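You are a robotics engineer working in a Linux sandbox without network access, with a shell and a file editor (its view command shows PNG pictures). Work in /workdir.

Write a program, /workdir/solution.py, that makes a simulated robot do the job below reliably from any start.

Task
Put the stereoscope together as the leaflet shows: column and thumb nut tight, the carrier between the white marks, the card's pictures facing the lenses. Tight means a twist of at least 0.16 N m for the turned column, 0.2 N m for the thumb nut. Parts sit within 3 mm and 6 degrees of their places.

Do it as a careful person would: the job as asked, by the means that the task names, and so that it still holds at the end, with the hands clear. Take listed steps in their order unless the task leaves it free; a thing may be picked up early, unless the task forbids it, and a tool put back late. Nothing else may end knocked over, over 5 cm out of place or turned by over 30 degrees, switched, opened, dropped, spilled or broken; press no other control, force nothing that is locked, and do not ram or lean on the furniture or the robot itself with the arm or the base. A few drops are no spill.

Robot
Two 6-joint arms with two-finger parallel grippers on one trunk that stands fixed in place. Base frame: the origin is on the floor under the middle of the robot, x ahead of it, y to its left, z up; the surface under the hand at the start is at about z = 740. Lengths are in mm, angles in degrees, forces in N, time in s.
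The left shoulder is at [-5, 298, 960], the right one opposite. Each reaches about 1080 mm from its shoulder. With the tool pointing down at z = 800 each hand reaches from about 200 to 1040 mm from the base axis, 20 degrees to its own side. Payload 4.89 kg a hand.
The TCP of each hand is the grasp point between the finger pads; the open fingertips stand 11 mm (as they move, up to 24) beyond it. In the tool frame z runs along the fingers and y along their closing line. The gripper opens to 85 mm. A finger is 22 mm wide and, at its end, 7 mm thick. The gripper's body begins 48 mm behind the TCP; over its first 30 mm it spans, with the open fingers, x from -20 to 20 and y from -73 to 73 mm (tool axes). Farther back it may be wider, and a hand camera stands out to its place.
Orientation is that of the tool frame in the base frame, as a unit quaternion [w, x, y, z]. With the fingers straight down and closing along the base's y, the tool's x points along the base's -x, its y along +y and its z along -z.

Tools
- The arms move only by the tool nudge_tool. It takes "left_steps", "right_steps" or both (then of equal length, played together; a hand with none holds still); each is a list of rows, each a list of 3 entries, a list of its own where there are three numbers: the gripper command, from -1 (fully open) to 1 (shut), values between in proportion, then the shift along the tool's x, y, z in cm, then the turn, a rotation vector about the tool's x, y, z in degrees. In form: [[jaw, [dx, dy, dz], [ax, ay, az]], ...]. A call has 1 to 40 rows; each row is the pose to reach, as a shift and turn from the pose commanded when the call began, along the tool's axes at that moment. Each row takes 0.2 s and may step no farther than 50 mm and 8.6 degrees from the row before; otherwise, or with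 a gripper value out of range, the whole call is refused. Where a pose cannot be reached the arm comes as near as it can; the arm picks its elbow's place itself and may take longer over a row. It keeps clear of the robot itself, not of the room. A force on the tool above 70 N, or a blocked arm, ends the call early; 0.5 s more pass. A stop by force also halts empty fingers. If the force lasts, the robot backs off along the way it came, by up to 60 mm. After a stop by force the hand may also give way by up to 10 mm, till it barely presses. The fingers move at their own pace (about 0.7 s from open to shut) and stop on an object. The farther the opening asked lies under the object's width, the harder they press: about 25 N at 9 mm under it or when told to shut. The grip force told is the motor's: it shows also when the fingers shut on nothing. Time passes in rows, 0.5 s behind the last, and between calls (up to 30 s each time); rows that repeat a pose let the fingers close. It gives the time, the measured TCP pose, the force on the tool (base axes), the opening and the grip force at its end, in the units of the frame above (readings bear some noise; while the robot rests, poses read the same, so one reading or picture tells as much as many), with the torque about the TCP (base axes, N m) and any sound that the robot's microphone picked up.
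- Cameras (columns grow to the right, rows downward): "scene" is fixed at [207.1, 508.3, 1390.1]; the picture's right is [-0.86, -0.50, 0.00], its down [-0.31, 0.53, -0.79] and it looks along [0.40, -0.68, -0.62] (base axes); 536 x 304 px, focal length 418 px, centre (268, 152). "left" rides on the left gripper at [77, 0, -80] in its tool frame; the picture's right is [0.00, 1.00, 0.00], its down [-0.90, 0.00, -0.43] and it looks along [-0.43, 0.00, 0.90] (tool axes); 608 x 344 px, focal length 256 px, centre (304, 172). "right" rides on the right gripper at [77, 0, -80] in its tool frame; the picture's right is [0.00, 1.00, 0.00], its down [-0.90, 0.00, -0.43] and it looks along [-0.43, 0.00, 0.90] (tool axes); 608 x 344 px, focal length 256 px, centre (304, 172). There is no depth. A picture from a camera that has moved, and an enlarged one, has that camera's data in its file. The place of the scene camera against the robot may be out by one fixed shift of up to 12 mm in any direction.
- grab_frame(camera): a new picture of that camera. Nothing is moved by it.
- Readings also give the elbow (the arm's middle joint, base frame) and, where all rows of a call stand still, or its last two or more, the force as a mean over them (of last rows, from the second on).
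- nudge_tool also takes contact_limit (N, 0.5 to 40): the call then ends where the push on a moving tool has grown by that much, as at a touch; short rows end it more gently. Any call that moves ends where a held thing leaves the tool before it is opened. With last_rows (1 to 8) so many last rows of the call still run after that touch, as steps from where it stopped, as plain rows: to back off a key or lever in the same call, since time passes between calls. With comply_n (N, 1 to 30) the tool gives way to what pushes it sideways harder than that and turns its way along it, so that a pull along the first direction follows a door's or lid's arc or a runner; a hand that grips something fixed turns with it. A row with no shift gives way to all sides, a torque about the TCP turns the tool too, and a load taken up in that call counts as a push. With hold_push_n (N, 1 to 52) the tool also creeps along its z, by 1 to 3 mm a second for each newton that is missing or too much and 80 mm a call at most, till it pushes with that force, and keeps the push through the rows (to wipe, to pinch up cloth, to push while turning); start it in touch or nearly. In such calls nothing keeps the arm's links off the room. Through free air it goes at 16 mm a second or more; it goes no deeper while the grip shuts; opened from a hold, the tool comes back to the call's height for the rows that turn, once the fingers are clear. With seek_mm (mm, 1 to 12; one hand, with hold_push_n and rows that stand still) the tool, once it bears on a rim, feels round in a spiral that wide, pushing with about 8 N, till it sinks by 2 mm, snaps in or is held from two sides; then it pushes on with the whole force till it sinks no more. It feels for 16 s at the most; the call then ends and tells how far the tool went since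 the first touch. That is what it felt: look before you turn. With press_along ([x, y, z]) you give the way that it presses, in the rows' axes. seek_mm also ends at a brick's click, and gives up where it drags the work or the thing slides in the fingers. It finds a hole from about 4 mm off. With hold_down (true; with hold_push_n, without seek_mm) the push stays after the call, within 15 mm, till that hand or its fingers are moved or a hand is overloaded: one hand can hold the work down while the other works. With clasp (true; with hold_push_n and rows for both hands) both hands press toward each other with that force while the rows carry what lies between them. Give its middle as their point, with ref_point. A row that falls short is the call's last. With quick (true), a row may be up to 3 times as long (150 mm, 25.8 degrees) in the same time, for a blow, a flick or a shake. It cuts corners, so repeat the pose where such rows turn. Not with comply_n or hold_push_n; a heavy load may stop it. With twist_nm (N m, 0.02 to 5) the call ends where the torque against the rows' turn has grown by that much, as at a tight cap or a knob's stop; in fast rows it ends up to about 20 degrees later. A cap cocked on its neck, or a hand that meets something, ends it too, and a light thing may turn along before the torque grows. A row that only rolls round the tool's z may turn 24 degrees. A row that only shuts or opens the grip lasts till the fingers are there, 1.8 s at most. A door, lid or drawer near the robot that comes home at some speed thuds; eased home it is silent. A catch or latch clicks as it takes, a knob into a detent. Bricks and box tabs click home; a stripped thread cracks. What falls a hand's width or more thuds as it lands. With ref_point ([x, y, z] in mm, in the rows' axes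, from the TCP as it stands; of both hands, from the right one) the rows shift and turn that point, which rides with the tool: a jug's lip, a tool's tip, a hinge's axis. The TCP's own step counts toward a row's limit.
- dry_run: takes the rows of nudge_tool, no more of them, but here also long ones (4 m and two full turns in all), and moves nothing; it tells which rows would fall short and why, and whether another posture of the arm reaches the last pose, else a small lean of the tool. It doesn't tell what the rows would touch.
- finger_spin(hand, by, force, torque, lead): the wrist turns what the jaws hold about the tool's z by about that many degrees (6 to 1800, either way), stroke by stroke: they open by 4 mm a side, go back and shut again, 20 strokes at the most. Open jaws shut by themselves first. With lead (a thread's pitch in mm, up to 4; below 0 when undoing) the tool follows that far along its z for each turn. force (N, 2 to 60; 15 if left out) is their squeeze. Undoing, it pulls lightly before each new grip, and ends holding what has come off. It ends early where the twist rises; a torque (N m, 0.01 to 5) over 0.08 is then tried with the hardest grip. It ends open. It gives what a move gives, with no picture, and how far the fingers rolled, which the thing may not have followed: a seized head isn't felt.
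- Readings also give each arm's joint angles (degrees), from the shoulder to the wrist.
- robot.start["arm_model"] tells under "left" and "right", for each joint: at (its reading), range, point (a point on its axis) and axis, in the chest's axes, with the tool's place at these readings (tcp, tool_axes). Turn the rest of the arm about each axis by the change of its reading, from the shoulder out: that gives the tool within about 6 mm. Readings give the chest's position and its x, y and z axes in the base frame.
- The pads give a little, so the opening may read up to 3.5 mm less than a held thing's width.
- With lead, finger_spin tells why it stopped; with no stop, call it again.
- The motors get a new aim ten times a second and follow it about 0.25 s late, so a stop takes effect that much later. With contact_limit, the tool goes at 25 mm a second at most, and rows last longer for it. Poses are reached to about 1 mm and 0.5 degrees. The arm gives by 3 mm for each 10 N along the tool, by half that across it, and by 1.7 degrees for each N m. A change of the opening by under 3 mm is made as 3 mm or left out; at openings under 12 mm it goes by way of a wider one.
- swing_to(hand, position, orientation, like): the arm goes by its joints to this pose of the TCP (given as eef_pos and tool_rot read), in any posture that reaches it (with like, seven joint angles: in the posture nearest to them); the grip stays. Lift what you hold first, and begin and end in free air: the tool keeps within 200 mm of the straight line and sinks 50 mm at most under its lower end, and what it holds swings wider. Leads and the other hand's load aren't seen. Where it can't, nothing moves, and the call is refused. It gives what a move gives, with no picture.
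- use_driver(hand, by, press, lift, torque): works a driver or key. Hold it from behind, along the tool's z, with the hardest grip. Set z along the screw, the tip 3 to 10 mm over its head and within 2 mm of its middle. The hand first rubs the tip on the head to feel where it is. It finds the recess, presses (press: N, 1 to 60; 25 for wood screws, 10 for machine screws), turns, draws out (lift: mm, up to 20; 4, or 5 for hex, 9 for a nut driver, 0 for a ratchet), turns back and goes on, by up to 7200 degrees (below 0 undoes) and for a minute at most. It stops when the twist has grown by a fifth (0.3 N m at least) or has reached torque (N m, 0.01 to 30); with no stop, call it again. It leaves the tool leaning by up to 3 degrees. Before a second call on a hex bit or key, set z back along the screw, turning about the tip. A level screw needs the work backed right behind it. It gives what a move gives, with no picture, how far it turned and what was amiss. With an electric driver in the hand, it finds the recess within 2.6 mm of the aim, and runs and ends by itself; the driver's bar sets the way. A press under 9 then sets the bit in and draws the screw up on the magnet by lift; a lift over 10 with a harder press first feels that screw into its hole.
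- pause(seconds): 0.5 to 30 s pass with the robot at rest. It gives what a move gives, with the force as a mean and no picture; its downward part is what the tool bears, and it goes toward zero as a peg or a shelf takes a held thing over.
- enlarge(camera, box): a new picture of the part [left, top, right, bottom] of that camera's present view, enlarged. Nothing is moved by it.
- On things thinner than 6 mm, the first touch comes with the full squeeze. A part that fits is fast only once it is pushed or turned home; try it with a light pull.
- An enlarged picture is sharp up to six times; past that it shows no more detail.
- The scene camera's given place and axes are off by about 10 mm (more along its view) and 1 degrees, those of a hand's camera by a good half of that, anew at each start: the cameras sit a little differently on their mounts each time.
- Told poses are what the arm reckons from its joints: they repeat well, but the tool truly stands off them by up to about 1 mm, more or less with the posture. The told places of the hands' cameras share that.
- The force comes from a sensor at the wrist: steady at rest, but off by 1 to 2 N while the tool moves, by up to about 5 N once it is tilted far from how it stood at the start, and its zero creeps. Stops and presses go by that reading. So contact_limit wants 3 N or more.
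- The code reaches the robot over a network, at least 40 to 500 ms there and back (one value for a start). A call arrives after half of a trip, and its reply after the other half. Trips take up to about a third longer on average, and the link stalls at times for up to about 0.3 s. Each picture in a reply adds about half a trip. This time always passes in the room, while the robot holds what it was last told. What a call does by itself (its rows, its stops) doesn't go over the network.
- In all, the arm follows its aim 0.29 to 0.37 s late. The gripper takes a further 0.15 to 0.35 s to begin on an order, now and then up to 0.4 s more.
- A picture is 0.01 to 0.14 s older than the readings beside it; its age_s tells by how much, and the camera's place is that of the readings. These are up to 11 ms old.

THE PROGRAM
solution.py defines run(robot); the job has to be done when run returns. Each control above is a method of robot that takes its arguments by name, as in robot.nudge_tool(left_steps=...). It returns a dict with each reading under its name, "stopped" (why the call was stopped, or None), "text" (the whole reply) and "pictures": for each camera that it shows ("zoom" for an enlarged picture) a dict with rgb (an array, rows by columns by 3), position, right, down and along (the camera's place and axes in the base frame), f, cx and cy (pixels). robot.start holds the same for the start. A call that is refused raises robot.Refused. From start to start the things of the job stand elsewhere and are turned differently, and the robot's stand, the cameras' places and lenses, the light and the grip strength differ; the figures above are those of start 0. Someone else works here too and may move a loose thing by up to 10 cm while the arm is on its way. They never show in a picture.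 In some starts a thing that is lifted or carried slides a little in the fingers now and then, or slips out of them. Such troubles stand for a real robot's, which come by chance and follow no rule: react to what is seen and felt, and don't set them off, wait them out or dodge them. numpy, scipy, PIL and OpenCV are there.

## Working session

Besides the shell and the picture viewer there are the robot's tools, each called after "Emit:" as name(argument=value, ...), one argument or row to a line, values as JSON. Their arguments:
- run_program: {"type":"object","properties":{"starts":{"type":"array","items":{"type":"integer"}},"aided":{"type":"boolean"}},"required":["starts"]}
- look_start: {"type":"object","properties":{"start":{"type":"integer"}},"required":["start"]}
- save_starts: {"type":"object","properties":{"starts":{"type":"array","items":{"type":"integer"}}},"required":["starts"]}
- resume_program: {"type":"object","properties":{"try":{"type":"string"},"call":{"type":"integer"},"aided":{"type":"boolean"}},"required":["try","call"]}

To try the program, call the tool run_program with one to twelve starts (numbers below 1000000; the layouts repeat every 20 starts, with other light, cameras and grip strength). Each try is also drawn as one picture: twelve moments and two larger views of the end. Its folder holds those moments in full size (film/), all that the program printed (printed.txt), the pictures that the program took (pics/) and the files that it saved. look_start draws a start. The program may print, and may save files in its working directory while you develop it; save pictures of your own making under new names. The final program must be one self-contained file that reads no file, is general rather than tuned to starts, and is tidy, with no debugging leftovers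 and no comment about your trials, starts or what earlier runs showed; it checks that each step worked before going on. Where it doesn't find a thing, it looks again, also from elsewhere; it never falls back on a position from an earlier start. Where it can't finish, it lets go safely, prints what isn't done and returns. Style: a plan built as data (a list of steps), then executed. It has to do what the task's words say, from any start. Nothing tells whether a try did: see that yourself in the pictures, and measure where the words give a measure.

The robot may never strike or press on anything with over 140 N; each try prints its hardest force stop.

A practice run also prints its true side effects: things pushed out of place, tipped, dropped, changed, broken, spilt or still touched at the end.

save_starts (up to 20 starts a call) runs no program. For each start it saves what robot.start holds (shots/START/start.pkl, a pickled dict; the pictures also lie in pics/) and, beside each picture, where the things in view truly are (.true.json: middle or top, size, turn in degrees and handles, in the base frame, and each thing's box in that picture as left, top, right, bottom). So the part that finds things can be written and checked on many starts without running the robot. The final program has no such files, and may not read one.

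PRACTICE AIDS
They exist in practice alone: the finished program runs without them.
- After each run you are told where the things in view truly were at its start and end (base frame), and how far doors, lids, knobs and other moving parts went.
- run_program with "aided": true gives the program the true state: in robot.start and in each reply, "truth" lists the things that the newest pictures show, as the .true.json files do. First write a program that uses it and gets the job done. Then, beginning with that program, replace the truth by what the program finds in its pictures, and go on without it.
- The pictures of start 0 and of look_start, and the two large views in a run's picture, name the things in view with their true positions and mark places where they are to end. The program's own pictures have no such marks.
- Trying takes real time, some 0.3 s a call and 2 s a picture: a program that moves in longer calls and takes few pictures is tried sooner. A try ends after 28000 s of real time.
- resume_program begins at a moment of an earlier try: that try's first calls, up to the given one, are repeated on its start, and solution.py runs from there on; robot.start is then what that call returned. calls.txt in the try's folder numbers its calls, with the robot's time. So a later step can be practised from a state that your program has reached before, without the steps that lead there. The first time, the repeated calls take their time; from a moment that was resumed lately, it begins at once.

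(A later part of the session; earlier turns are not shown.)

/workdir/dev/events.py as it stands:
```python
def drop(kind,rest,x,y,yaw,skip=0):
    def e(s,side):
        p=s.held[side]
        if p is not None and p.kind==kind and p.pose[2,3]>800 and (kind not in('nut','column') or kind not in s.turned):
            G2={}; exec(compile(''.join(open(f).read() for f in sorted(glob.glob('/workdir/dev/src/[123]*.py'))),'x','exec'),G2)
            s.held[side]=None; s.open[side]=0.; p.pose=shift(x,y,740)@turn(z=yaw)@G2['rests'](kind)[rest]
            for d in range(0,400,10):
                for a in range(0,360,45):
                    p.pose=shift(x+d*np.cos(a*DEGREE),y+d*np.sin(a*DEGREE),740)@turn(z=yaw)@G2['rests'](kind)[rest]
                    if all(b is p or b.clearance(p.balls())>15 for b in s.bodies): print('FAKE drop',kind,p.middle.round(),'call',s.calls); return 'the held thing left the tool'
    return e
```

```bash
cd /workdir; cat dev/fake.py; ls runs/035_start60 | head -50; cat dev/m.py
```

```text
"""Kinematic stand-in for the robot (development only). usage: fake.py layout [options]"""
import sys,os,pickle,json,runpy,time,glob
import numpy as np, cv2
from scipy.spatial.transform import Rotation
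G={}; exec(compile(''.join(open(f).read() for f in sorted(glob.glob('/workdir/dev/src/[12]*.py'))),'fakesrc','exec'),G); globals().update({k:v for k,v in G.items() if not k.startswith('__')})
NAMES={'leaflet':'leaflet','iron foot':'foot','slide rail':'rail','eye hood':'hood','lens board':'board','framed lens':'lens','dividing fin':'fin','card carrier':'carrier','stereo card':'card','turned column':'column','thumb nut':'nut','slotted holder':'holder'}
BACK={v:k for k,v in NAMES.items()}
COL=dict(wood=(72,50,38),brass=(100,78,33),iron=(52,48,48),steel=(190,190,190),tin=(175,170,165),felt=(105,60,58),pasteboard=(120,102,78),beech=(125,100,70),paper=(180,172,165),pad=(28,28,28))
def layout(s):
    T={}
    for f in glob.glob(f'/workdir/shots/{s%20}/pics/000_*.true.json'):
        for t in json.load(open(f))['things']: T[(t['name'],tuple(t['centre']))]=t
    f=f'/workdir/dev/truth{s%20}.json'
    if os.path.exists(f):
        for t in json.load(open(f)): T[(t['name'],tuple(t['centre']))]=t
    out=[]
    for t in T.values():
        if t['name'] in NAMES:
            k=NAMES[t['name']]; sh=SHAPES[k]; P=shift(*t['centre'])@turn(z=t['yaw']+(90 if k in('holder','leaflet') else 0))
            if t['tilt']>45: P=P@turn(y=t['tilt'])
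            P=P@shift(*-sh.middle); low=apply(P,sh.corners)[:,2].min()
            out.append(Body(sh,shift(z=(746 if k in('lens','card') else 740)-low)@P,k))
    ks=[b.kind for b in out]
    if 'holder' not in ks: out.append(Body(SHAPES['holder'],out[ks.index('card')].pose@shift(-35,0,-6),'holder'))
    if 'leaflet' not in ks:
        r=out[ks.index('rail')].pose[:3,3]; out.append(Body(SHAPES['leaflet'],shift(max(r[0]+45,870),-230,740),'leaflet'))
    return out
class Fake:
    class Refused(Exception): pass
    def __init__(s,n,events=()):
        s.rng=np.random.default_rng(n); s.bodies=layout(n); st=pickle.load(open(f'/workdir/shots/{n%20}/start.pkl','rb'))
        s.wall={4:-625,6:-625,12:-625,5:-675,17:-675}.get(n%20,-575); s.t=0; s.pressed=None; s.calls=0; s.pics=0; s.events=list(events); s.fixed={}; s.turned={}; s.warn=set()
        s.start=st; link=Link(s); s.arms={k:Arm(link,k) for k in('left','right')}
        s.pose={k:a.pose for k,a in s.arms.items()}; s.open=dict(left=85.,right=85.); s.held=dict(left=None,right=None); s.grip={}; s.tz=0
        s.mount={k:from_vector(s.rng.normal(size=6)*[3,3,3,.3,.3,.3]) for k in s.pose}
        pics={k:s.render(k) for k in s.pose}; s.start=dict(st,**s.reply()); s.start['pictures']=dict(st['pictures'],**pics)
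    def reply(s,stopped=None,**k):
        s.calls+=1; s.t+=0.5; r=dict(stopped=stopped,text=str(stopped or ''),time_s=round(s.t,1),pictures={})
        for a,p in s.pose.items():
            x,y,z,w=Rotation.from_matrix(p[:3,:3]).as_quat()
            r.update({a+'_eef_pos':p[:3,3].round(1).tolist(),a+'_tool_rot':np.round([w,x,y,z],3).tolist(),a+'_opening':round(s.open[a],1),a+'_wrist_force':[0,0,0],a+'_mean force':[0,0,0],a+'_ft_torque':[0,0,s.tz]})
        r['truth']=[dict(name=BACK[b.kind],centre=b.middle.round().tolist(),tilt=round(angle(b.pose[:3,2],UP)),yaw=round(heading(b.pose[:3,1])-90-(90 if b.kind in('holder','leaflet') else 0))) for b in s.bodies]
        r.update(k); return r
    def render(s,side,box=None):
        p0=s.start['pictures'][side]; f,c=p0['f'],np.array([304.,172.])
        if box: z=608/(box[2]-box[0]); f,c=f*z,(c-box[:2])*z
        told=s.pose[side]@CAMERA; cam=told@s.mount[side]; back=inv(cam); S=2
        im=np.zeros((344*S,608*S,3),np.uint8); im[:]=(112,114,116)
        def draw(pts,col):
            L=apply(back,pts)
            if (L[:,2]<5).any():
                out=[]
                for a,b in zip(L,np.roll(L,-1,0)):
                    if a[2]>=5: out.append(a)
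                    if (a[2]>=5)!=(b[2]>=5): out.append(a+(b-a)*(5-a[2])/(b[2]-a[2]))
                if len(out)<3: return
                L=np.array(out)
            px=np.clip((c+f*L[:,:2]/L[:,2:])*S-.5,-1e5,1e5); cv2.fillConvexPoly(im,np.rint(px*16).astype(np.int32),tuple(map(float,col)),8,4)
        draw(np.array([(0,s.wall,740),(1400,s.wall,740),(1400,s.wall,1800),(0,s.wall,1800)]),(78,92,75))
        items=[]; h=s.open[side]/2; tip=fingertip(2*h)
        fingers=Body(type('S',(),dict(pieces=[p for p in pad_pieces(h,tip)])),s.pose[side])
        for b in s.bodies+[fingers]:
            eye=apply(inv(b.pose),cam[:3,3])
            for p in b.shape.pieces:
                top=apply(b.pose,p.points)[:,2]
                items.append(((round(top.min()/2)+(999 if b is s.held[side] else 0),-norm(p.middle-eye)) if b is not fingers else (top.min()/2+(0 if s.held[side] is not None else 99),0),b,p,eye))
        for _,b,p,eye in sorted(items,key=lambda i:i[0]):
            for t,n in zip(p.triangles,p.normals):
                if n@(eye-t[0])>0:
                    col=np.array(COL[p.material],float)
                    draw(apply(b.pose,t),np.clip(col*(0.8+0.38*(b.pose[:3,:3]@n)@unit(np.array([-.4,.3,.8]))),0,255))
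            if b.kind=='card' and eye[0]<-1: draw(apply(b.pose,[(-.8,-80,13),(-.8,80,13),(-.8,80,33),(-.8,-80,33)]),(18,22,28))
            if b.kind=='rail' and p is b.shape.pieces[0] and eye[2]>12:
                for x in(80,120): draw(apply(b.pose,[(x-1,-15,12),(x+1,-15,12),(x+1,15,12),(x-1,15,12)]),(230,230,230))
                draw(apply(b.pose,circle(4.5,12)),(20,15,10))
        im=cv2.resize(im,(608,344),interpolation=cv2.INTER_AREA).astype(float)+s.rng.normal(0,2,(344,608,3)); s.pics+=1
        return dict(rgb=np.clip(im,0,255).astype(np.uint8),position=told[:3,3].tolist(),right=told[:3,0].tolist(),down=told[:3,1].tolist(),along=told[:3,2].tolist(),f=f,cx=c[0],cy=c[1])
    def grab_frame(s,camera): return s.reply(pictures={camera:s.render(camera)})
    def enlarge(s,camera,box):
        assert 0<=box[0]<box[2]<=608 and 0<=box[1]<box[3]<=344,box
        return s.reply(pictures={'zoom':s.render(camera,box)})
    def pause(s,seconds): s.t+=seconds; return s.reply()
    def seats(s,part):
        for st in PLAN:
            if st.part.split()[0]==part.kind:
                for b in s.bodies:
                    if b.kind==st.base: yield st,b,b.pose@shift(*st.seat)
    def floor(s,part,pose,slack=1.0):
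        """how far the part is above what stops it"""
        for st,b,seat in s.seats(part):
            d=norm((pose-seat)[:2,3]); h=pose[2,3]-seat[2,3]
            if d<12 and -20<h<st.depth+30 and pose[2,2]>.98:
                if d>slack and h>st.depth-1.6: return h-st.depth,None
                return h-(max(0,3.6-s.turned.get(part.kind,0)/288) if st.twist else 0),(st,b,seat)
        return apply(pose,part.shape.corners)[:,2].min()-740,None
    def say(s,m):
        if m not in s.warn: s.warn.add(m); print('FAKE:',m,'call',s.calls)
    def nudge_tool(s,left_steps=None,right_steps=None,contact_limit=None,quick=False,hold_push_n=None,seek_mm=None,twist_nm=None,ref_point=(0,0,0),press_along=None,**k):
        side='left' if left_steps else 'right'; rows=left_steps or right_steps; json.dumps(rows); assert not k,k
        if not 1<=len(rows)<=40: raise s.Refused('rows')
        o=s.pose[side]; ref=shift(*ref_point); poses=[o@ref@from_vector(np.r_[np.array(r[1])*10,r[2]])@inv(ref) for r in rows]
        for a,b,r in zip([o]+poses,poses,rows):
            v=to_vector(inv(a)@b); m=3 if quick else 1
            if norm(v[:3])>50*m or norm(v[3:])>(max(24,8.6*m) if norm(v[3:5])<.01 else 8.6*m) or abs(r[0])>1: raise s.Refused(f'step {v}')
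        stopped=None; s.t+=0.5; drop=0
        for p,r in zip(poses,rows):
            s.t+=0.2; part=s.held[side]; p=shift(z=-drop)@p; was=s.pose[side]
            if abs(s.arms[side].roll(p))>175: s.say('roll limit'); break
            if part is not None:
                h,on=s.floor(part,p@s.grip[side],4 if seek_mm else 3 if hold_push_n else 1)
                if on and (h<on[0].depth-2 or seek_mm):
                    d=(on[2]-p@s.grip[side])[:2,3]; p=shift(*d)@p
                if (hold_push_n or (h<.5 and norm(np.array(r[1]))==0)) and on and on[0].twist:
                    dz=to_vector(inv(was)@p)[5]; s.turned[part.kind]=s.turned.get(part.kind,0)+dz; s.tz=round(.03+max(0,s.turned[part.kind]-1037)*.013,2)
                    if twist_nm and s.tz>twist_nm: stopped='the torque grew by the amount asked'
                if h<0 or hold_push_n:
                    p=shift(z=-h)@p; drop+=h
                    if contact_limit: stopped='the force on the tool changed by as much as was asked'
                    elif h<-2 and not hold_push_n: s.say(f'{part.kind} pressed by {h:.1f}')
                part.pose=p@s.grip[side]
                for b in s.bodies:
                    if b is not part and not(on or any(b is q for _,q,_ in s.seats(part))) and b.kind!='holder' and norm(b.middle-part.middle)<b.shape.radius+part.shape.radius:
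                        if b.shape.distance(apply(inv(b.pose)@part.pose,part.shape.skin[::7])).min()<-.7: s.say(f'{part.kind} hits {b.kind}')
            elif hold_push_n:
                if s.pressed: s.pressed.pose=p@inv(was)@s.pressed.pose
            else: s.pressed=None
            s.pose[side]=p; want=42.5*(1-r[0])
            if abs(want-s.open[side])>1: s.fingers(side,want)
            balls=placed(p,hand_balls(round(s.open[side]))); L=s.arms[side].links(p)
            if L is None: s.say('beyond the joints')
            else: balls=np.vstack([balls,L])
            if (balls[:,2]-balls[:,3]).min()<739.5: s.say('hand hits table')
            if (balls[:,1]-balls[:,3]).min()<s.wall: s.say('arm hits wall')
            for b in s.bodies:
                if contact_limit==3 and part is None and b.clearance(balls)<.5:
                    s.pressed=b; stopped='the force on the tool changed by as much as was asked'; print('FAKE presses on',b.kind)
                elif b is not s.held[side] and b.clearance(balls)<-1.2:
                    s.say(f'hand hits {b.kind}')
                    if contact_limit: stopped='the force on the tool changed by as much as was asked'
            for e in list(s.events):
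                m=e(s,side)
                if m: s.events.remove(e); stopped=m if isinstance(m,str) else stopped
            if stopped: break
        if seek_mm: stopped='it sank and bears again'; s.t+=3
        if not stopped and s.held[side] is None: s.pose[side]=s.pose[side]@from_vector(s.rng.normal(size=6)*[.25,.25,.2,.03,.03,.03])
        return s.reply(stopped)
    def fingers(s,side,want):
        p=s.pose[side]; part=s.held[side]
        if part is not None:
            if want>s.open[side]:
                s.held[side]=None; s.open[side]=want; s.tz=0; s.t+=1; h,on=s.floor(part,part.pose,3)
                if h>6: s.say(f'{part.kind} let go {h:.0f} above its rest')
                part.pose=shift(z=-h)@part.pose
                if on: part.pose=shift(*on[2][:2,3],part.pose[2,3])@turn(z=heading(part.pose[:3,0])); s.fixed[id(part)]=on[0].part
            return
        s.t+=1
        if want<s.open[side]:
            tip=fingertip(min(s.open[side],want+20))
            def inside(b):
                q=apply(inv(p)@b.pose,np.vstack([b.shape.skin,b.shape.at])); return q[(abs(q[:,0])<11)&(q[:,2]<tip)&(q[:,2]>tip-37)&(abs(q[:,1])<s.open[side]/2+.5)]
            for b,q in sorted(((b,inside(b)) for b in s.bodies),key=lambda r:-np.ptp(r[1][:,1]) if len(r[1])>3 else 0):
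                if len(q)>3 and np.ptp(q[:,1])>want:
                    if b.kind not in('nut','column'):
                        ax=max([sg*b.pose[:3,i] for i in range(3) for sg in SIDES],key=lambda a:a@p[:3,1]); c=apply(p,q.mean(0))
                        b.pose=shift(*c)@frame(axes=Rotation.align_vectors([p[:3,1]],[ax])[0].as_matrix())@shift(*-c)@b.pose; q=inside(b)
                    b.pose=p@shift(y=-(q[:,1].max()+q[:,1].min())/2)@inv(p)@b.pose
                    s.held[side],s.grip[side],s.open[side]=b,inv(p)@b.pose,max(1.9,np.ptp(q[:,1])-1); s.fixed.pop(id(b),0); return
        s.open[side]=want
def pad_pieces(h,tip):
    for sd in SIDES:
        yield Piece([(a*x,sd*y,z) for a in SIDES for y in (h+.1,h+6.9) for x,z in [(10.85,tip-37),(10.85,tip-3),(9.95,tip-.9),(7.85,tip)]],'pad')
if __name__=='__main__':
    os.makedirs(f'/tmp/fake{sys.argv[1]}',exist_ok=True); os.chdir(f'/tmp/fake{sys.argv[1]}')
    ev=[]
    if len(sys.argv)>3:
        exec(open('/workdir/dev/events.py').read()); ev=[eval(a) for a in sys.argv[3:]]
    r=Fake(int(sys.argv[1]),ev); t=time.time()
    try: runpy.run_path(sys.argv[2])['run'](r)
    finally: print('FAKE END',sys.argv[1],'placed',len(r.fixed),'sim',round(r.t),'calls',r.calls,'pics',r.pics,'cpu',round(time.time()-t),sorted(r.warn))
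calls.txt
film
film.png
fit038.jpg
fit039.jpg
fit040.jpg
fit041.jpg
fit042.jpg
fit043.jpg
fit044.jpg
fit045.jpg
fit046.jpg
fit047.jpg
fit048.jpg
fit049.jpg
fit050.jpg
fit051.jpg
fit052.jpg
fit053.jpg
log.txt
pics
printed.txt
solution.py
state_254_droppedlens1.pkl
state_287_droppedlens2.pkl
state_331_droppedfin.pkl
state_373_droppedboard.pkl
state_449_droppedhood.pkl
state_506_hood.pkl
state_510_trouble.pkl
state_561_hood.pkl
state_565_trouble.pkl
state_607_hood.pkl
state_611_trouble.pkl
state_653_hood.pkl
state_657_trouble.pkl
state_699_hood.pkl
state_703_trouble.pkl
state_745_hood.pkl
state_749_trouble.pkl
state_799_hood.pkl
state_803_trouble.pkl
state_845_hood.pkl
state_849_trouble.pkl
state_891_hood.pkl
state_895_trouble.pkl
state_937_hood.pkl
state_941_trouble.pkl
tcps.pkl
import sys
from PIL import Image
R=sys.argv[1]; ims=[Image.open(f'{R}/fit{int(n):03d}.jpg' if n.isdigit() else f'{R}/{n}').convert('RGB').resize((608,344)) for n in sys.argv[2:]]
c=2 if len(ims)>1 else 1
M=Image.new('RGB',(608*c,344*((len(ims)+c-1)//c)))
for i,im in enumerate(ims): M.paste(im,(608*(i%c),344*(i//c)))
M.save('/workdir/dev/t.png')
```

```bash
cd /workdir; grep -v "^    call" runs/035_start60/log.txt | awk '/dropped fin/,/dropped hood/' | cut -c1-200 | head -150; cat dev/tools.py
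```

```text
===== dropped fin over [559.61 -76.3  920.  ] call 331
  examine foot n=8 e=0.68 c=0.69 d=[ 0.1  0.1  0.3  0.   0.  -0.2] at=[ 547.2 -130.8  740.3] yaw=-13.5 tilt=0.0 ERR=[1.2 0.2 0.3] T-18/0
  follow_rail: at=[ 547.3 -130.6  860. ] yaw=67.8 tilt=0.0 ERR=[1.1 0.6 0. ] T68/0 cpu=4.5
  examine holder n=8 e=0.66 c=0.64 d=[ 0.1  0.1  1.7 -0.1 -0.1  0. ] at=[ 667.8 -397.4  741.7] yaw=-3.6 tilt=0.1
  examine leaflet n=8 e=0.58 c=0.80 d=[ 0.   0.1 -0.2 -0.3 -0.1 -0. ] at=[ 872.3 -241.8  739.8] yaw=-0.4 tilt=0.3
  examine hood n=8 e=0.71 c=0.69 d=[ 0.1  0.1  0.9 -0.  -0.   0.1] at=[466.1   4.1 740.9] yaw=-101.9 tilt=0.0 ERR=[1.2 0.1 0.7] T-102/0
  examine carrier n=8 e=0.57 c=0.57 d=[ 0.2  0.1 -0.3  0.   0.   0.1] at=[739.5 -43.9 739.7] yaw=-51.7 tilt=0.0 ERR=[ 1.5  0.1 -0.3] T128/0
  examine board n=8 e=0.60 c=0.61 d=[ 0.3  0.2  0.7 -0.  -0.3  0.2] at=[716.6 164.9 740.7] yaw=-14.0 tilt=0.3 ERR=[0.4 0.9 0.6] T-14/0
  examine card n=8 e=0.82 c=0.70 facing=2.44 d=[ 0.6  0.2  1.2  0.1  1.5 -0. ] at=[ 701.3 -399.9  747.2] yaw=-3.7 tilt=1.5 ERR=[ 0.4 -0.1  1.6] T-4/0
  examine lens n=8 e=0.53 c=0.63 d=[ 0.9 -0.3  0.4 -0.6 -1.6  0.1] at=[ 626.9 -353.6  740.4] yaw=30.5 tilt=1.7 ERR=[  2.9   0.2 -15.6] T27/0
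  examine lens n=8 e=0.39 c=0.51 d=[-4.7 -1.   0.   0.2  1.4 -0.6] at=[ 631. -351.  746.] yaw=-4.2 tilt=1.4 ERR=[  8.8   2.9 -10. ] T27/0
  examine lens n=8 e=0.23 c=0.21 d=[-0.1 -1.2  0.1  0.  -2.5 -1.1] at=[ 630.  -441.3  746.1] yaw=-4.7 tilt=2.5 ERR=[  5.5 -87.3  -9.9] T27/0
  examine lens n=8 e=0.32 c=0.33 d=[-0.5  1.4 -0.5  0.6  1.9 -5.1] at=[ 617.6 -129.5  739.5] yaw=-12.6 tilt=2.0 ERR=[-22.4 -17.   29.5] T-113/90
  examine lens n=8 e=0.30 c=0.14 d=[-0.3 -2.7 -0.4  0.1 -1.1  1.2] at=[702.7 -84.5 739.6] yaw=-51.3 tilt=1.1 ERR=[61.2 29.  29.6] T-113/90
  examine lens n=8 e=0.33 c=0.13 d=[ 0.  -1.8 -1.1 -1.1 -0.3  2.9] at=[781.6 -21.1 738.9] yaw=-49.6 tilt=1.2 ERR=[141.   92.5  28.9] T-113/90
  examine lens n=8 e=0.77 c=0.37 d=[-2.   2.6 -0.2  4.1  0.7  0.8] at=[ 638.3 -146.1  745. ] yaw=-140.8 tilt=90.8 ERR=[ 0.8 -0.3  1.6] T-113/90
  examine lens n=8 e=0.77 c=0.37 d=[-2.1 -1.1 -0.2  0.1  0.8  0.8] at=[ 638.3 -146.1  745.1] yaw=-141.5 tilt=90.8 ERR=[ 0.8 -0.3  1.6] T-113/90
  examine lens n=8 e=0.23 c=0.21 d=[-0.1 -1.2  0.1  0.  -2.5 -1.1] at=[ 630.  -441.3  746.1] yaw=-4.7 tilt=2.5 ERR=[  5.5 -87.3  -9.9] T27/0
  examine lens n=8 e=0.32 c=0.33 d=[-0.5  1.4 -0.5  0.6  1.9 -5.1] at=[ 617.6 -129.5  739.5] yaw=-12.6 tilt=2.0 ERR=[-22.4 -17.   29.5] T-113/90
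  examine lens n=8 e=0.30 c=0.14 d=[-0.3 -2.7 -0.4  0.1 -1.1  1.2] at=[702.7 -84.5 739.6] yaw=-51.3 tilt=1.1 ERR=[61.2 29.  29.6] T-113/90
  examine lens n=8 e=0.33 c=0.13 d=[ 0.  -1.8 -1.1 -1.1 -0.3  2.9] at=[781.6 -21.1 738.9] yaw=-49.6 tilt=1.2 ERR=[141.   92.5  28.9] T-113/90
  examine lens n=8 e=0.77 c=0.37 d=[-2.   2.6 -0.2  4.1  0.7  0.8] at=[ 638.3 -146.1  745. ] yaw=-140.8 tilt=90.8 ERR=[ 0.8 -0.3  1.6] T-113/90
  examine fin n=8 e=0.24 c=0.42 d=[-0.1  9.5  0.3 -0.   0.   3. ] at=[741.1 -51.5 740.3] yaw=40.5 tilt=0.0 ERR=[ 181.1   24.5 -131.7] T108/0
  examine fin n=8 e=0.21 c=0.29 d=[-0.1 -2.8 -0.1  0.  -0.  -9.3] at=[701.6 186.2 739.9] yaw=65.7 tilt=0.0 ERR=[ 141.7  262.1 -132.1] T108/0
  examine fin n=8 e=0.55 c=0.51 d=[ 3.6  9.6 -0.  -0.   0.   0.1] at=[717.6 163.  740. ] yaw=75.1 tilt=0.0 ERR=[ 157.6  239.  -132. ] T108/0
  examine fin n=8 e=0.44 c=0.49 d=[ 2.5  1.9  0.   0.  -0.   0.3] at=[716.4 165.9 740. ] yaw=75.3 tilt=0.0 ERR=[ 156.4  241.9 -132. ] T108/0
  examine fin n=8 e=0.26 c=0.62 d=[ 6.  -5.6  2.6  2.7  0.1 -3.9] at=[762.4 -17.6 756.7] yaw=-48.5 tilt=89.2 ERR=[ 225.6   77.5 -144.9] T108/0
  examine fin n=8 e=0.29 c=0.55 d=[-0.7  4.2 -0.  -7.5  0.6  0.4] at=[724.7 206.3 775.7] yaw=31.9 tilt=90.6 ERR=[ 153.9  254.3 -126.6] T108/0
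  examine fin n=8 e=0.21 c=0.56 d=[ 2.2 15.2 -0.9 11.3 -2.5 -4.3] at=[802.    7.2 748.7] yaw=-147.0 tilt=32.8 ERR=[ 226.5   78.3 -128.1] T108/0
  examine fin n=8 e=0.26 c=0.54 d=[-2.4  2.6  6.1  0.3  4.1  5.2] at=[768.8  11.8 791.7] yaw=-140.5 tilt=130.8 ERR=[ 223.6   70.5 -129.9] T108/0
  examine fin n=8 e=0.27 c=0.57 d=[ 3.6  5.1 -7.5  2.6  0.7  2. ] at=[806.9   7.7 768.5] yaw=-157.5 tilt=73.8 ERR=[ 218.8   77.4 -125.1] T108/0
  examine fin n=8 e=0.24 c=0.61 d=[ 2.   4.3 -1.9 -0.8  0.4 -1.3] at=[722.7 202.2 784. ] yaw=71.3 tilt=124.4 ERR=[ 154.2  255.  -134.9] T108/0
  examine fin n=8 e=0.29 c=0.47 d=[ 1.7  9.1  2.9  2.8 -0.9  2.3] at=[725.6 201.1 786.2] yaw=60.8 tilt=106.2 ERR=[ 153.9  250.8 -124.1] T108/0
  examine fin n=8 e=0.26 c=0.59 d=[ 3.8  4.1 -0.8 -5.9 -1.5 -2.1] at=[794.5  18.3 797.9] yaw=42.1 tilt=122.4 ERR=[ 216.7   76.3 -120.2] T108/0
  examine fin n=8 e=0.16 c=0.45 d=[-1.4 -1.9 -0.3 -3.  -0.2 -0.2] at=[791.2  17.9 749.6] yaw=41.9 tilt=34.3 ERR=[ 217.6   83.7 -127.6] T108/0
  examine fin n=8 e=0.28 c=0.56 d=[ 1.3  3.5  0.8 -6.8 -0.   0.9] at=[722.6 200.3 773.2] yaw=-115.8 tilt=73.0 ERR=[ 152.   249.6 -120. ] T108/0
  find_fallen: fin e=0.44 c=0.49 at=[716.4 165.9 740. ] yaw=75.3 tilt=0.0 ERR=[ 156.4  241.9 -132. ] T108/0 cpu=10.8
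  survey: wall -578.0 mount [-4.94 -6.14 -1.6  -0.13 -0.58 -0.37] cpu=30.5
#### dropped fin [([560.0, -76.0, 902.0], 108.0, 0)] at=[716.4 165.9 740. ] yaw=75.3 tilt=0.0 ERR=[ 156.4  241.9 -132. ] T108/0
  examine#48 board n=1 e=0.68 c=0.56 d=[-0.7 -1.  -0.4  0.  -0.2  0.1] at=[715.7 164.  739.6] yaw=-13.9 tilt=0.2 ERR=[-0.4  0.  -0.4] T-14/0
  confirm#49 board n=2 0.68 last=0.67 d=[ 0.  -0.2  0.3 -0.   0.1  0.1] at=[715.7 164.2 739.9] yaw=166.2 tilt=0.2 ERR=[-0.4  0.2 -0.1] T-14/0
  confirm#50 board n=3 0.68 last=0.68 d=[ 0.  -0.   0.  -0.  -0.   0.1] at=[715.7 164.3 739.9] yaw=166.3 tilt=0.2 ERR=[-0.4  0.2 -0.1] T-14/0
  weigh: -0.57 
  take: right (0, 0, 69) reach 5 lean 0 cost 0.06 opening 13.9 share 0.60 TRUE-in-tool=[ 0.  -0.3 51.3] est=[-0.2  0.  51.3] T-14/0 est166/0 
  weigh: 0.49 
  weigh: -0.44 
===== dropped board over [722.17 -70.31 830.  ] call 373
  examine foot n=8 e=0.65 c=0.70 d=[ 0.   0.1  0.3  0.   0.  -0.6] at=[ 547.2 -130.7  740.3] yaw=-14.1 tilt=0.0 ERR=[1.2 0.3 0.3] T-18/0
  follow_rail: at=[ 547.2 -130.5  860. ] yaw=67.9 tilt=0.0 ERR=[1.  0.8 0. ] T68/0 cpu=6.0
  examine holder n=8 e=0.65 c=0.66 d=[ 0.   0.2  1.6 -0.1 -0.1  0.1] at=[ 667.9 -397.2  741.6] yaw=-3.5 tilt=0.1
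  examine leaflet n=8 e=0.59 c=0.82 d=[ 0.   0.  -0.1 -0.3 -0.1  0.1] at=[ 872.3 -241.7  739.9] yaw=-0.3 tilt=0.3
  examine hood n=8 e=0.71 c=0.70 d=[-0.   0.   1.  -0.   0.  -0.1] at=[466.2   4.1 741. ] yaw=-102.0 tilt=0.0 ERR=[1.2 0.1 0.7] T-102/0
  examine carrier n=8 e=0.45 c=0.56 d=[-1.3  0.2  0.1 -0.   0.  -0.9] at=[738.9 -42.7 740.1] yaw=-52.6 tilt=0.0 ERR=[0.9 0.3 0.1] T127/0
  examine carrier n=8 e=0.45 c=0.56 d=[ 1.8 -0.4  0.3 -0.   0.  -1.2] at=[738.9 -42.7 740.3] yaw=-52.5 tilt=0.0 ERR=[0.9 0.4 0.3] T127/0
  examine carrier n=8 e=0.19 c=0.16 d=[-0.7 -0.9 -3.   0.1  0.   1.2] at=[ 602.3 -389.8  737. ] yaw=-3.0 tilt=0.1 ERR=[-135.7 -346.8   -3. ] T127/0
  examine carrier n=8 e=0.26 c=0.26 d=[-3.3 -1.5  0.1  0.  -0.  -4.8] at=[ 644.6 -117.7  740.1] yaw=-50.5 tilt=0.0 ERR=[-93.4 -74.7   0.1] T127/0
  examine carrier n=8 e=0.21 c=0.37 d=[ 1.1  0.7 -0.3  1.6 -1.8  1. ] at=[744.5 -47.3 760.8] yaw=-42.8 tilt=105.9 ERR=[-14.6  13.9 -16.1] T127/0
  examine carrier n=8 e=0.18 c=0.04 d=[-3.3  2.7  3.5 -0.   4.9 -1.2] at=[ 875.3 -199.7  763.8] yaw=3.0 tilt=112.5 ERR=[ 110.5 -156.7  -16.3] T127/0
  examine carrier n=8 e=0.14 c=0.04 d=[ 0.8  1.  -1.2  3.7  0.2  0.6] at=[ 881.  -162.   761.3] yaw=-2.1 tilt=107.7 ERR=[ 115.4 -117.1  -16.5] T127/0
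  examine fin n=8 e=0.01 c=0.03 d=[ 0.1  2.7 -0.   0.   0.   0.2] at=[713.8 166.7 740. ] yaw=75.6 tilt=0.0 ERR=[ 153.8  242.7 -132. ] T108/0
  examine fin n=8 e=0.30 c=0.49 d=[-1.6  0.5  0.2 -0.  -0.   3.8] at=[ 739.7 -135.9  740.2] yaw=-18.7 tilt=0.0 ERR=[ 179.7  -59.9 -131.8] T108/0
  examine fin n=8 e=0.21 c=0.52 d=[-0.2 -1.7  0.  -0.   0.  -3.6] at=[724.4 -89.7 740. ] yaw=-63.6 tilt=0.0 ERR=[ 164.4  -13.7 -132. ] T108/0
  examine fin n=8 e=0.27 c=0.46 d=[ 8.3  2.9  0.  -0.  -0.   6.3] at=[724.7 -65.4 740. ] yaw=66.3 tilt=0.0 ERR=[ 164.6   10.6 -132. ] T108/0
  examine fin n=8 e=0.39 c=0.59 d=[ 2.9 -0.2  0.1  0.  -2.6  0.3] at=[745.1 -80.3 750.6] yaw=174.9 tilt=97.1 ERR=[ 182.5  -33.9 -155.1] T108/0
  examine fin n=8 e=0.53 c=0.11 d=[-2.6 -0.1  8.4  0.3  2.3 -0.1] at=[647.4 -86.1 749.5] yaw=170.1 tilt=96.8 ERR=[  82.3  -39.4 -156. ] T108/0
  examine fin n=8 e=0.34 c=0.55 d=[-0.9  8.   4.6  7.6 -0.9  2.5] at=[730.1 -78.4 759.9] yaw=-20.8 tilt=89.3 ERR=[ 167.2  -32.2 -141.8] T108/0
  examine fin n=8 e=0.26 c=0.46 d=[ 0.2 -0.6 -1.2  0.4 -0.4 -1.3] at=[810.    8.5 758.8] yaw=158.7 tilt=89.6 ERR=[ 232.    60.4 -143. ] T108/0
  examine fin n=8 e=0.17 c=0.22 d=[ 0.1  0.8 -1.3  3.2  0.4  1.3] at=[ 688.1 -289.7  758.9] yaw=-68.4 tilt=90.4 ERR=[  98.2 -216.  -143.3] T108/0
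  examine fin n=8 e=0.32 c=0.49 d=[-0.5  0.1 -0.2 -0.5  0.2 -0.6] at=[745.7 -80.1 750.5] yaw=174.8 tilt=97.6 ERR=[ 183.   -33.7 -155.4] T108/0
  examine fin n=8 e=0.29 c=0.58 d=[ 2.5  2.6  3.3 -5.4 -1.8  1.9] at=[802.6  19.2 785.4] yaw=23.2 tilt=105.1 ERR=[ 219.2   78.1 -124.4] T108/0
  examine fin n=8 e=0.23 c=0.62 d=[  5.8 -10.    1.7  -2.5   0.4  -3.8] at=[757.3 -18.8 758.2] yaw=-56.6 tilt=91.2 ERR=[ 221.4   75.1 -144.4] T108/0
  examine fin n=8 e=0.21 c=0.47 d=[ 5.4 -2.9  1.7 -1.  -4.6 -1.2] at=[740.3  -5.5 783. ] yaw=-163.2 tilt=102.4 ERR=[ 208.9   76.8 -125.4] T108/0
  examine fin n=8 e=0.24 c=0.55 d=[ 1.8  0.6 -0.4 -3.9 -3.8  1.2] at=[763.8  13.1 797.5] yaw=-139.7 tilt=134.9 ERR=[ 218.5   73.8 -125.7] T108/0
  examine fin n=8 e=0.25 c=0.53 d=[ 9.2  7.8  0.6  0.7 -2.1  0.8] at=[800.3   5.5 765.6] yaw=-162.2 tilt=70.9 ERR=[ 212.9   74.4 -126.6] T108/0
  examine fin n=8 e=0.21 c=0.48 d=[ 3.3  2.8 -1.7 -4.3 -1.2 -1.7] at=[766.6 -21.8 761.8] yaw=-48.9 tilt=84.4 ERR=[ 229.    74.  -137.3] T108/0
  examine fin n=8 e=0.27 c=0.56 d=[ 6.2  4.1  1.2 -7.8 -3.5 -2.2] at=[796.   21.1 794.8] yaw=42.1 tilt=120.3 ERR=[ 218.5   78.  -122.4] T108/0
  examine fin n=8 e=0.17 c=0.56 d=[-1.3  9.1  3.2  3.5  2.2 -1.7] at=[794.5  15.3 754. ] yaw=-143.8 tilt=36.3 ERR=[ 219.5   81.8 -123.8] T108/0
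  examine fin n=8 e=0.18 c=0.46 d=[ 3.3 -6.7  2.  -1.6 -2.4 -0.1] at=[794.5  15.3 754.2] yaw=34.4 tilt=36.5 ERR=[ 219.4   81.9 -123.7] T108/0
  examine fin n=8 e=0.19 c=0.31 d=[0.  7.6 6.2 7.8 1.1 3.5] at=[809.   15.6 763. ] yaw=-64.5 tilt=93.6 ERR=[ 220.2   83.4 -140.9] T108/0
  find_fallen: fin e=0.29 c=0.58 at=[802.6  19.2 785.4] yaw=23.2 tilt=105.1 ERR=[ 219.2   78.1 -124.4] T108/0 cpu=10.8
  examine card n=8 e=0.82 c=0.72 facing=2.46 d=[-0.1 -0.3  0.6 -0.2  1.6 -0. ] at=[ 701.1 -400.2  746.6] yaw=-3.7 tilt=1.7 ERR=[ 0.4 -0.1  1.1] T-4/0
  examine lens n=8 e=0.53 c=0.65 d=[-0.3  0.4  0.3 -0.8 -1.3 -0.2] at=[ 626.4 -353.5  740.3] yaw=30.3 tilt=1.5 ERR=[  2.5   0.6 -15.7] T27/0
  examine lens n=8 e=0.38 c=0.55 d=[-0.2 -1.8  0.1 -0.5 -2.5 -2. ] at=[ 635.5 -352.   746.1] yaw=-5.5 tilt=2.6 ERR=[11.   2.5 -9.9] T27/0
  examine lens n=8 e=0.21 c=0.22 d=[-0.4 -2.8 -0.1 -0.6 -2.5  0.3] at=[ 629.6 -442.8  745.9] yaw=-3.2 tilt=2.6 ERR=[  5.2 -88.3 -10.2] T27/0
  examine lens n=8 e=0.35 c=0.38 d=[ 1.7 -3.3  0.5  1.3 -2.3  1.7] at=[ 625.7 -128.3  740.5] yaw=1.7 tilt=2.7 ERR=[-16.6 -16.   30.4] T-106/90
  examine lens n=8 e=0.32 c=0.20 d=[-1.3 -2.2 -0.2  0.3 -1.  -6.7] at=[699.5 -83.6 739.8] yaw=-51.7 tilt=1.0 ERR=[58.  29.7 29.8] T-106/90
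  examine lens n=8 e=0.36 c=0.07 d=[ 1.8 -6.9  0.7  0.2 -3.6  0.3] at=[ 874.8 -383.9  740.7] yaw=0.3 tilt=3.6 ERR=[249.7 -30.1 -15.3] T27/0
  examine lens n=8 e=0.76 c=0.37 d=[-1.7  2.6  0.3  3.9  0.7  0.7] at=[ 638.3 -145.6  744.7] yaw=-142.3 tilt=90.7 ERR=[0.6 0.2 1.3] T-106/90
  examine lens n=8 e=0.76 c=0.37 d=[-1.6  0.1  0.4 -0.2  0.5  0.8] at=[ 638.2 -145.8  744.6] yaw=-153.4 tilt=90.5 ERR=[0.6 0.  1.3] T-106/90
  examine lens n=8 e=0.21 c=0.22 d=[-0.4 -2.8 -0.1 -0.6 -2.5  0.3] at=[ 629.6 -442.8  745.9] yaw=-3.2 tilt=2.6 ERR=[  5.2 -88.3 -10.2] T27/0
  examine lens n=8 e=0.35 c=0.38 d=[ 1.7 -3.3  0.5  1.3 -2.3  1.7] at=[ 625.7 -128.3  740.5] yaw=1.7 tilt=2.7 ERR=[-16.6 -16.   30.4] T-106/90
  examine lens n=8 e=0.32 c=0.20 d=[-1.3 -2.2 -0.2  0.3 -1.  -6.7] at=[699.5 -83.6 739.8] yaw=-51.7 tilt=1.0 ERR=[58.  29.7 29.8] T-106/90
  examine lens n=8 e=0.36 c=0.07 d=[ 1.8 -6.9  0.7  0.2 -3.6  0.3] at=[ 874.8 -383.9  740.7] yaw=0.3 tilt=3.6 ERR=[249.7 -30.1 -15.3] T27/0
  examine lens n=8 e=0.76 c=0.37 d=[-1.7  2.6  0.3  3.9  0.7  0.7] at=[ 638.3 -145.6  744.7] yaw=-142.3 tilt=90.7 ERR=[0.6 0.2 1.3] T-106/90
  examine board n=8 e=0.21 c=0.44 d=[ 3.7 -6.5  0.3 -0.  -0.  -1.1] at=[726.9 -76.3 740.3] yaw=7.3 tilt=0.0 ERR=[-15.1   9.7 -16.7] T179/21
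  examine board n=8 e=0.49 c=0.45 d=[-2.6 -1.4 -0.1  0.   0.1 -1. ] at=[ 711.4 -384.3  739.9] yaw=-3.0 tilt=0.1 ERR=[ -30.6 -298.3  -17.1] T179/21
  examine board n=8 e=0.48 c=0.44 d=[-4.2  1.6 -0.  -0.   0.1 -1.5] at=[ 709.8 -405.2  740. ] yaw=-3.5 tilt=0.1 ERR=[ -32.1 -319.2  -17. ] T179/21
  examine board n=8 e=0.45 c=0.42 d=[-4.8 -5.8 -0.1 -0.   0.1 -1.4] at=[ 712.  -370.6  739.9] yaw=-3.4 tilt=0.1 ERR=[ -30.  -284.6  -17.1] T179/21
  examine board n=8 e=0.19 c=0.34 d=[-2.1 -2.4  5.8  0.3  2.5 -2.4] at=[ 705.8 -118.   753. ] yaw=-104.9 tilt=95.7 ERR=[-13.3  -3.1 -44.7] T179/21
  examine board n=8 e=0.18 c=0.20 d=[-0.1  0.9  1.7  1.1  0.5 -4.2] at=[ 680.3 -159.9  751.2] yaw=-31.5 tilt=93.6 ERR=[-67.4 -37.4 -45.2] T179/21
  examine board n=8 e=0.14 c=0.07 d=[-3.4  6.5  4.1  3.6  4.7  1.8] at=[ 678.7 -574.9  754.3] yaw=-102.3 tilt=97.9 ERR=[ -62.3 -452.3  -44.8] T179/21
  examine board n=8 e=0.80 c=0.27 d=[ 0.2 -0.4  0.   0.  -0.  -0.3] at=[ 711.5 -384.8  739.9] yaw=-3.3 tilt=0.1 ERR=[ -30.4 -298.8  -17.1] T179/21
  examine board n=8 e=0.35 c=0.49 d=[ -0.4 -11.5  -1.7  -7.8   1.8  -0.4] at=[732.2 -81.9 757.3] yaw=179.4 tilt=17.0 ERR=[-0.3 -0.9 -1.3] T179/21
  examine board n=8 e=0.27 c=0.45 d=[-0.2  7.2  1.5  1.5 -0.6  0.8] at=[733.5 -86.3 744.5] yaw=-7.1 tilt=16.5 ERR=[  1.7  -2.8 -14. ] T179/21
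  examine board n=8 e=0.35 c=0.47 d=[ 0.3 14.5 -2.4  7.7 -1.7 -0.4] at=[731.8 -81.9 756.6] yaw=-0.5 tilt=17.1 ERR=[-0.5 -0.9 -2. ] T179/21
  examine board n=8 e=0.19 c=0.44 d=[ 0.5  5.8  0.8  1.1 -0.2 -0.6] at=[730.1 -51.2 766.7] yaw=123.4 tilt=9.4 ERR=[-16.8  31.3   9.2] T179/21
  examine board n=8 e=0.26 c=0.47 d=[ 1.  -0.2 -1.6  0.4 -0.6  0.5] at=[751.3 -78.4 749.3] yaw=-3.6 tilt=10.9 ERR=[ 8.4  0.7 -8.3] T179/21
  examine board n=8 e=0.28 c=0.45 d=[ 0.  -2.3  0.3  4.7  0.  -1.6] at=[735.  -80.7 743.3] yaw=-9.7 tilt=17.6 ERR=[  3.3   0.8 -15.4] T179/21
  examine board n=8 e=0.18 c=0.47 d=[ 0.9 -3.  -0.6 -1.6 -0.5 -0.1] at=[730.4 -50.7 765.8] yaw=-56.2 tilt=9.0 ERR=[-16.6  32.3   8.3] T179/21
  examine board n=8 e=0.28 c=0.47 d=[-1.2 -0.3 -1.7  0.1  1.6  0.9] at=[751.5 -80.9 749.3] yaw=176.5 tilt=10.5 ERR=[ 8.  -1.4 -8.3] T179/21
  examine board n=8 e=0.34 c=0.44 d=[ 0.4 -1.  -2.5  6.2 -1.   3.8] at=[731.8 -79.4 756.6] yaw=-0.1 tilt=17.4 ERR=[-0.2  1.9 -2.1] T179/21
  examine board n=8 e=0.28 c=0.46 d=[-1.7 -4.7  0.9  0.9  0.8 -0.9] at=[737.3 -74.1 752.7] yaw=175.0 tilt=9.6 ERR=[-5.7  5.8 -4.8] T179/21
  find_fallen: board e=0.80 c=0.27 at=[ 711.5 -384.8  739.9] yaw=-3.3 tilt=0.1 ERR=[ -30.4 -298.8  -17.1] T179/21 cpu=32.3
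  examine fin n=14 e=0.01 c=0.04 d=[ 0.1  2.7 -0.  -0.  -0.  -0.7] at=[713.8 166.7 740. ] yaw=74.6 tilt=0.0 ERR=[ 153.8  242.7 -132. ] T108/0
  examine fin n=14 e=0.33 c=0.50 d=[-1.5  0.3  1.1  0.  -0.  -2.8] at=[ 739.9 -133.   741.1] yaw=-32.8 tilt=0.0 ERR=[ 179.9  -57.  -130.9] T108/0
  examine fin n=14 e=0.32 c=0.56 d=[-1.3 -1.2  0.6 -0.  -0.   0.1] at=[ 733.  -117.4  740.6] yaw=82.6 tilt=0.0 ERR=[ 173.   -41.4 -131.4] T108/0
  examine fin n=14 e=0.22 c=0.43 d=[-0.1 -3.9  0.2 -0.   0.  -8.8] at=[758.1 -92.4 740.2] yaw=-91.3 tilt=0.0 ERR=[ 198.1  -16.4 -131.8] T108/0
  examine fin n=14 e=0.36 c=0.56 d=[ 2.4 -0.5  3.   1.1 -2.5  2.9] at=[745.2 -80.2 750.5] yaw=174.5 tilt=96.0 ERR=[ 182.5  -33.9 -154.6] T108/0
  examine fin n=14 e=0.27 c=0.40 d=[ 3.3  1.1 -1.1  2.3 -1.3 -0.5] at=[ 777.9 -144.9  749.5] yaw=58.8 tilt=94.8 ERR=[ 192.4  -53.4 -155. ] T108/0
  examine fin n=14 e=0.20 c=0.09 d=[ 0.6 -0.2  0.2 -1.5  3.1 -1. ] at=[ 719.4 -112.4  750.6] yaw=92.9 tilt=98.6 ERR=[ 129.7  -37.8 -155.9] T108/0
  examine fin n=14 e=0.29 c=0.44 d=[ 0.2  0.5  0.6 -1.1 -1.2  2.6] at=[722.5 -74.6 758.8] yaw=-21.5 tilt=88.8 ERR=[ 164.1  -28.6 -142.6] T108/0
  examine fin n=14 e=0.26 c=0.17 d=[-0.7 -0.2  3.2 10.5  0.7 -2.9] at=[652.4 -92.6 759.7] yaw=171.6 tilt=90.4 ERR=[  91.9  -46.6 -142.5] T108/0
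  examine fin n=14 e=0.19 c=0.21 d=[0.  9.6 3.1 7.1 0.3 1.5] at=[ 436.  -580.9  759. ] yaw=-76.0 tilt=90.4 ERR=[-154.  -505.2 -143.2] T108/0
  examine fin n=8 e=0.33 c=0.46 d=[-0.4  0.2  1.1  0.3 -0.3 -0.3] at=[745.5 -81.3 750.2] yaw=174.8 tilt=95.6 ERR=[ 183.   -35.  -154.8] T108/0
  examine fin n=8 e=0.29 c=0.62 d=[ 5.4 -1.5  1.9 -8.  -4.9  5.8] at=[800.7  14.5 769.5] yaw=-148.3 tilt=67.9 ERR=[ 215.3   79.3 -121.2] T108/0
  examine fin n=8 e=0.27 c=0.59 d=[  1.5  -2.4   1.7 -10.   -6.6  -2.5] at=[805.7  21.7 786.8] yaw=33.5 tilt=100.3 ERR=[ 221.    81.5 -120.6] T108/0
  examine fin n=8 e=0.29 c=0.57 d=[ 2.5 -6.8 -4.2 -1.4  2.5 -2. ] at=[747.1 -12.8 776.4] yaw=-63.1 tilt=92.8 ERR=[ 211.7   80.4 -127.1] T108/0
  examine fin n=8 e=0.29 c=0.63 d=[-1.4 -3.2  3.7 -1.8  1.8 -1.7] at=[584.1 -18.9 892.2] yaw=158.5 tilt=90.5 ERR=[ 35.5  84.8 -10.1] T108/0
  examine fin n=8 e=0.31 c=0.66 d=[ 6.1 -1.5 -0.9 -6.1 -1.8 -8.1] at=[580.9 -29.9 889.1] yaw=-30.9 tilt=100.3 ERR=[ 33.7  72.7 -18.2] T108/0
  examine fin n=8 e=0.13 c=0.32 d=[ 1.7 -1.2 -0.2 -0.6  1.9 -1.6] at=[751.7  -2.2 759.5] yaw=-69.2 tilt=92.0 ERR=[ 218.5   87.3 -143.6] T108/0
  examine fin n=8 e=0.20 c=0.55 d=[0.  1.3 0.3 0.7 2.7 1.2] at=[773.7  16.4 796.5] yaw=-129.1 tilt=130.4 ERR=[ 231.2   77.8 -124.9] T108/0
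  examine fin n=8 e=0.33 c=0.60 d=[ 4.1  1.  -0.9  1.2 -3.6 -0.9] at=[584.2 -33.5 881.5] yaw=-23.1 tilt=96.0 ERR=[ 35.9  70.  -23.6] T108/0
  examine fin n=8 e=0.19 c=0.57 d=[ 2.   3.5 -1.2  3.2 -2.8 -2.4] at=[787.8  19.5 764.5] yaw=-144.6 tilt=31.3 ERR=[ 214.6   87.2 -111.9] T108/0
  examine fin n=8 e=0.44 c=0.65 d=[ 13.1   8.   -1.6   2.5 -11.4   1.4] at=[584.  -32.3 876.3] yaw=-22.6 tilt=90.8 ERR=[ 35.4  71.4 -26.1] T108/0
  find_fallen: fin e=0.44 c=0.65 at=[584.  -32.3 876.3] yaw=-22.6 tilt=90.8 ERR=[ 35.4  71.4 -26.1] T108/0 cpu=12.6
  survey: wall -578.0 mount [-4.94 -6.14 -1.6  -0.13 -0.58 -0.37] cpu=117.8
#### dropped board [([742.0, -86.0, 794.0], 179.0, 21)] at=[ 711.5 -384.8  740. ] yaw=-3.3 tilt=0.0 ERR=[ -30.5 -298.8  -17. ] T179/21
  examine#51 hood n=1 e=0.73 c=0.74 d=[ 0.1 -0.8  0.5  0.  -0.  -0.2] at=[465.3   4.1 740.5] yaw=-102.2 tilt=0.0 ERR=[0.3 0.1 0.2] T-102/0
  confirm#52 hood n=2 0.72 last=0.70 d=[-0.   0.   0.1  0.  -0.  -0. ] at=[465.4   4.1 740.6] yaw=-102.2 tilt=0.0 ERR=[0.4 0.2 0.4] T-102/0
  confirm#53 hood n=3 0.73 last=0.72 d=[ 0.1 -0.1  0.   0.  -0.   0.1] at=[465.3   4.1 740.6] yaw=-102.2 tilt=0.1 ERR=[0.3 0.1 0.4] T-102/0
  weigh: -0.27 
  take: right (0, 0, 60) reach 26 lean 0 cost 0.12 opening 46.4 share 0.68 TRUE-in-tool=[-0.  -0.3 25.1] est=[ 0.7  0.  25.3] T-102/0 est-103/0 
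  weigh: 0.97 
  weigh: -0.64 
===== dropped hood over [ 603.53 -433.33  850.  ] call 449
import glob,pickle,json,sys,os
from PIL import Image
src=''.join(open(f).read() for f in sorted(glob.glob('/workdir/dev/src/[0-9]*.py')))
exec(compile(src,'/workdir/dev/_all.py','exec')); open('/workdir/dev/_all.py','w').write(src)
np.set_printoptions(precision=2,suppress=True,linewidth=170)
def overlay(view,bodies,up=1,label=''):
    im=(255*(view.rgb/255.)**0.7).astype(np.uint8); im=cv2.resize(im,None,fx=up,fy=up,interpolation=cv2.INTER_CUBIC) if up!=1 else im.copy()
    for b in bodies:
        t=Trace(view,b,1.0)
        if not t.count: continue
        m,tr=t.match(np.zeros(t.count),max(.5,1/t.scale))
        for p,w in zip(t.pixels,tr/t.weight):
            cv2.circle(im,tuple(int(round(v*16)) for v in (p+.5)*up-.5),12,(0,255,0) if w>.4 else (255,0,255),-1,cv2.LINE_AA,4)
    cv2.putText(im,label,(3,14),0,0.5,(255,255,0),1)
    return im
def montage(ims,nc,out='/workdir/dev/t.png'):
    H=max(i.shape[0] for i in ims); W=max(i.shape[1] for i in ims)
    nr=(len(ims)+nc-1)//nc; o=np.zeros((nr*H,nc*W,3),np.uint8)
    for k,i in enumerate(ims): o[k//nc*H:k//nc*H+i.shape[0],k%nc*W:k%nc*W+i.shape[1]]=i
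    Image.fromarray(o).save(out)
NAMES={'iron foot':'foot','slide rail':'rail','eye hood':'hood','lens board':'board','framed lens':'lens','dividing fin':'fin','card carrier':'carrier','stereo card':'card','turned column':'column','thumb nut':'nut','slotted holder':'holder'}
def truebody(t):
    k=NAMES[t['name']]; s=SHAPES[k]
    T=shift(*t['centre'])@turn(z=t['yaw']+(90 if k=='holder' else 0))
    if t['tilt']>45 and k=='column': T=T@turn(y=t['tilt'])
    return Body(s,T@shift(*-s.middle),kind=k)
def truths(s):
    T={}
    for c in ('scene','right','left'):
        for t in json.load(open(f'/workdir/shots/{s%20}/pics/000_{c}.true.json'))['things']:
            if t['name'] in NAMES: T[(t['name'],tuple(t['centre']))]=t
    out={}
    for k in sorted(T,reverse=True):
        b=truebody(T[k]); out[b.kind if b.kind not in out else b.kind+'2']=b
    return out
def loadpic(path):
    d=json.load(open(path+'.json')); d['rgb']=np.array(Image.open(path+'.png').convert('RGB')); return d
def survey_dir(s): return sorted(glob.glob(f'/workdir/runs/*_start{s}/survey.pkl'))[-1].rsplit('/',1)[0]
def pad_guesses(s,mount):
    d=survey_dir(s); side,tool,op70,m=pickle.load(open(d+'/tcps.pkl','rb'))[0]; out=[]
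    for op,f in zip((op70-40,op70),sorted(glob.glob(d+'/pics/*_zoom.png'))):
        v=View(loadpic(f[:-4]),tool[:3,3],mount).from_tool(); out.append(Guess(Body(pad_shape(op),np.eye(4)),[v],(0.02,0.05,0.05,0.02,0.02,0.02)))
    return out
SURVEYS=[s for s in range(20,40) if s!=37]
NAMES['leaflet']='leaflet'
def truebody(t):
    k=NAMES[t['name']]; s=SHAPES[k]
    T=shift(*t['centre'])@turn(z=t['yaw']+(90 if k in('holder','leaflet') else 0))
    if t['tilt']>45 and k=='column': T=T@turn(y=t['tilt'])
    return Body(s,T@shift(*-s.middle),kind=k)
def survey(s):
    d=pickle.load(open(survey_dir(s)+'/survey.pkl','rb')); m=Mount(); m.pose=pickle.load(open('/workdir/dev/mounts.pkl','rb'))[s]
    V=[View(p,p['tcp'],m) for p in d['pics']]
    for v,p in zip(V,d['pics']): v.screens=[Body(finger_shape(round(p['opening'])),v.tool)]
    return V,d
```

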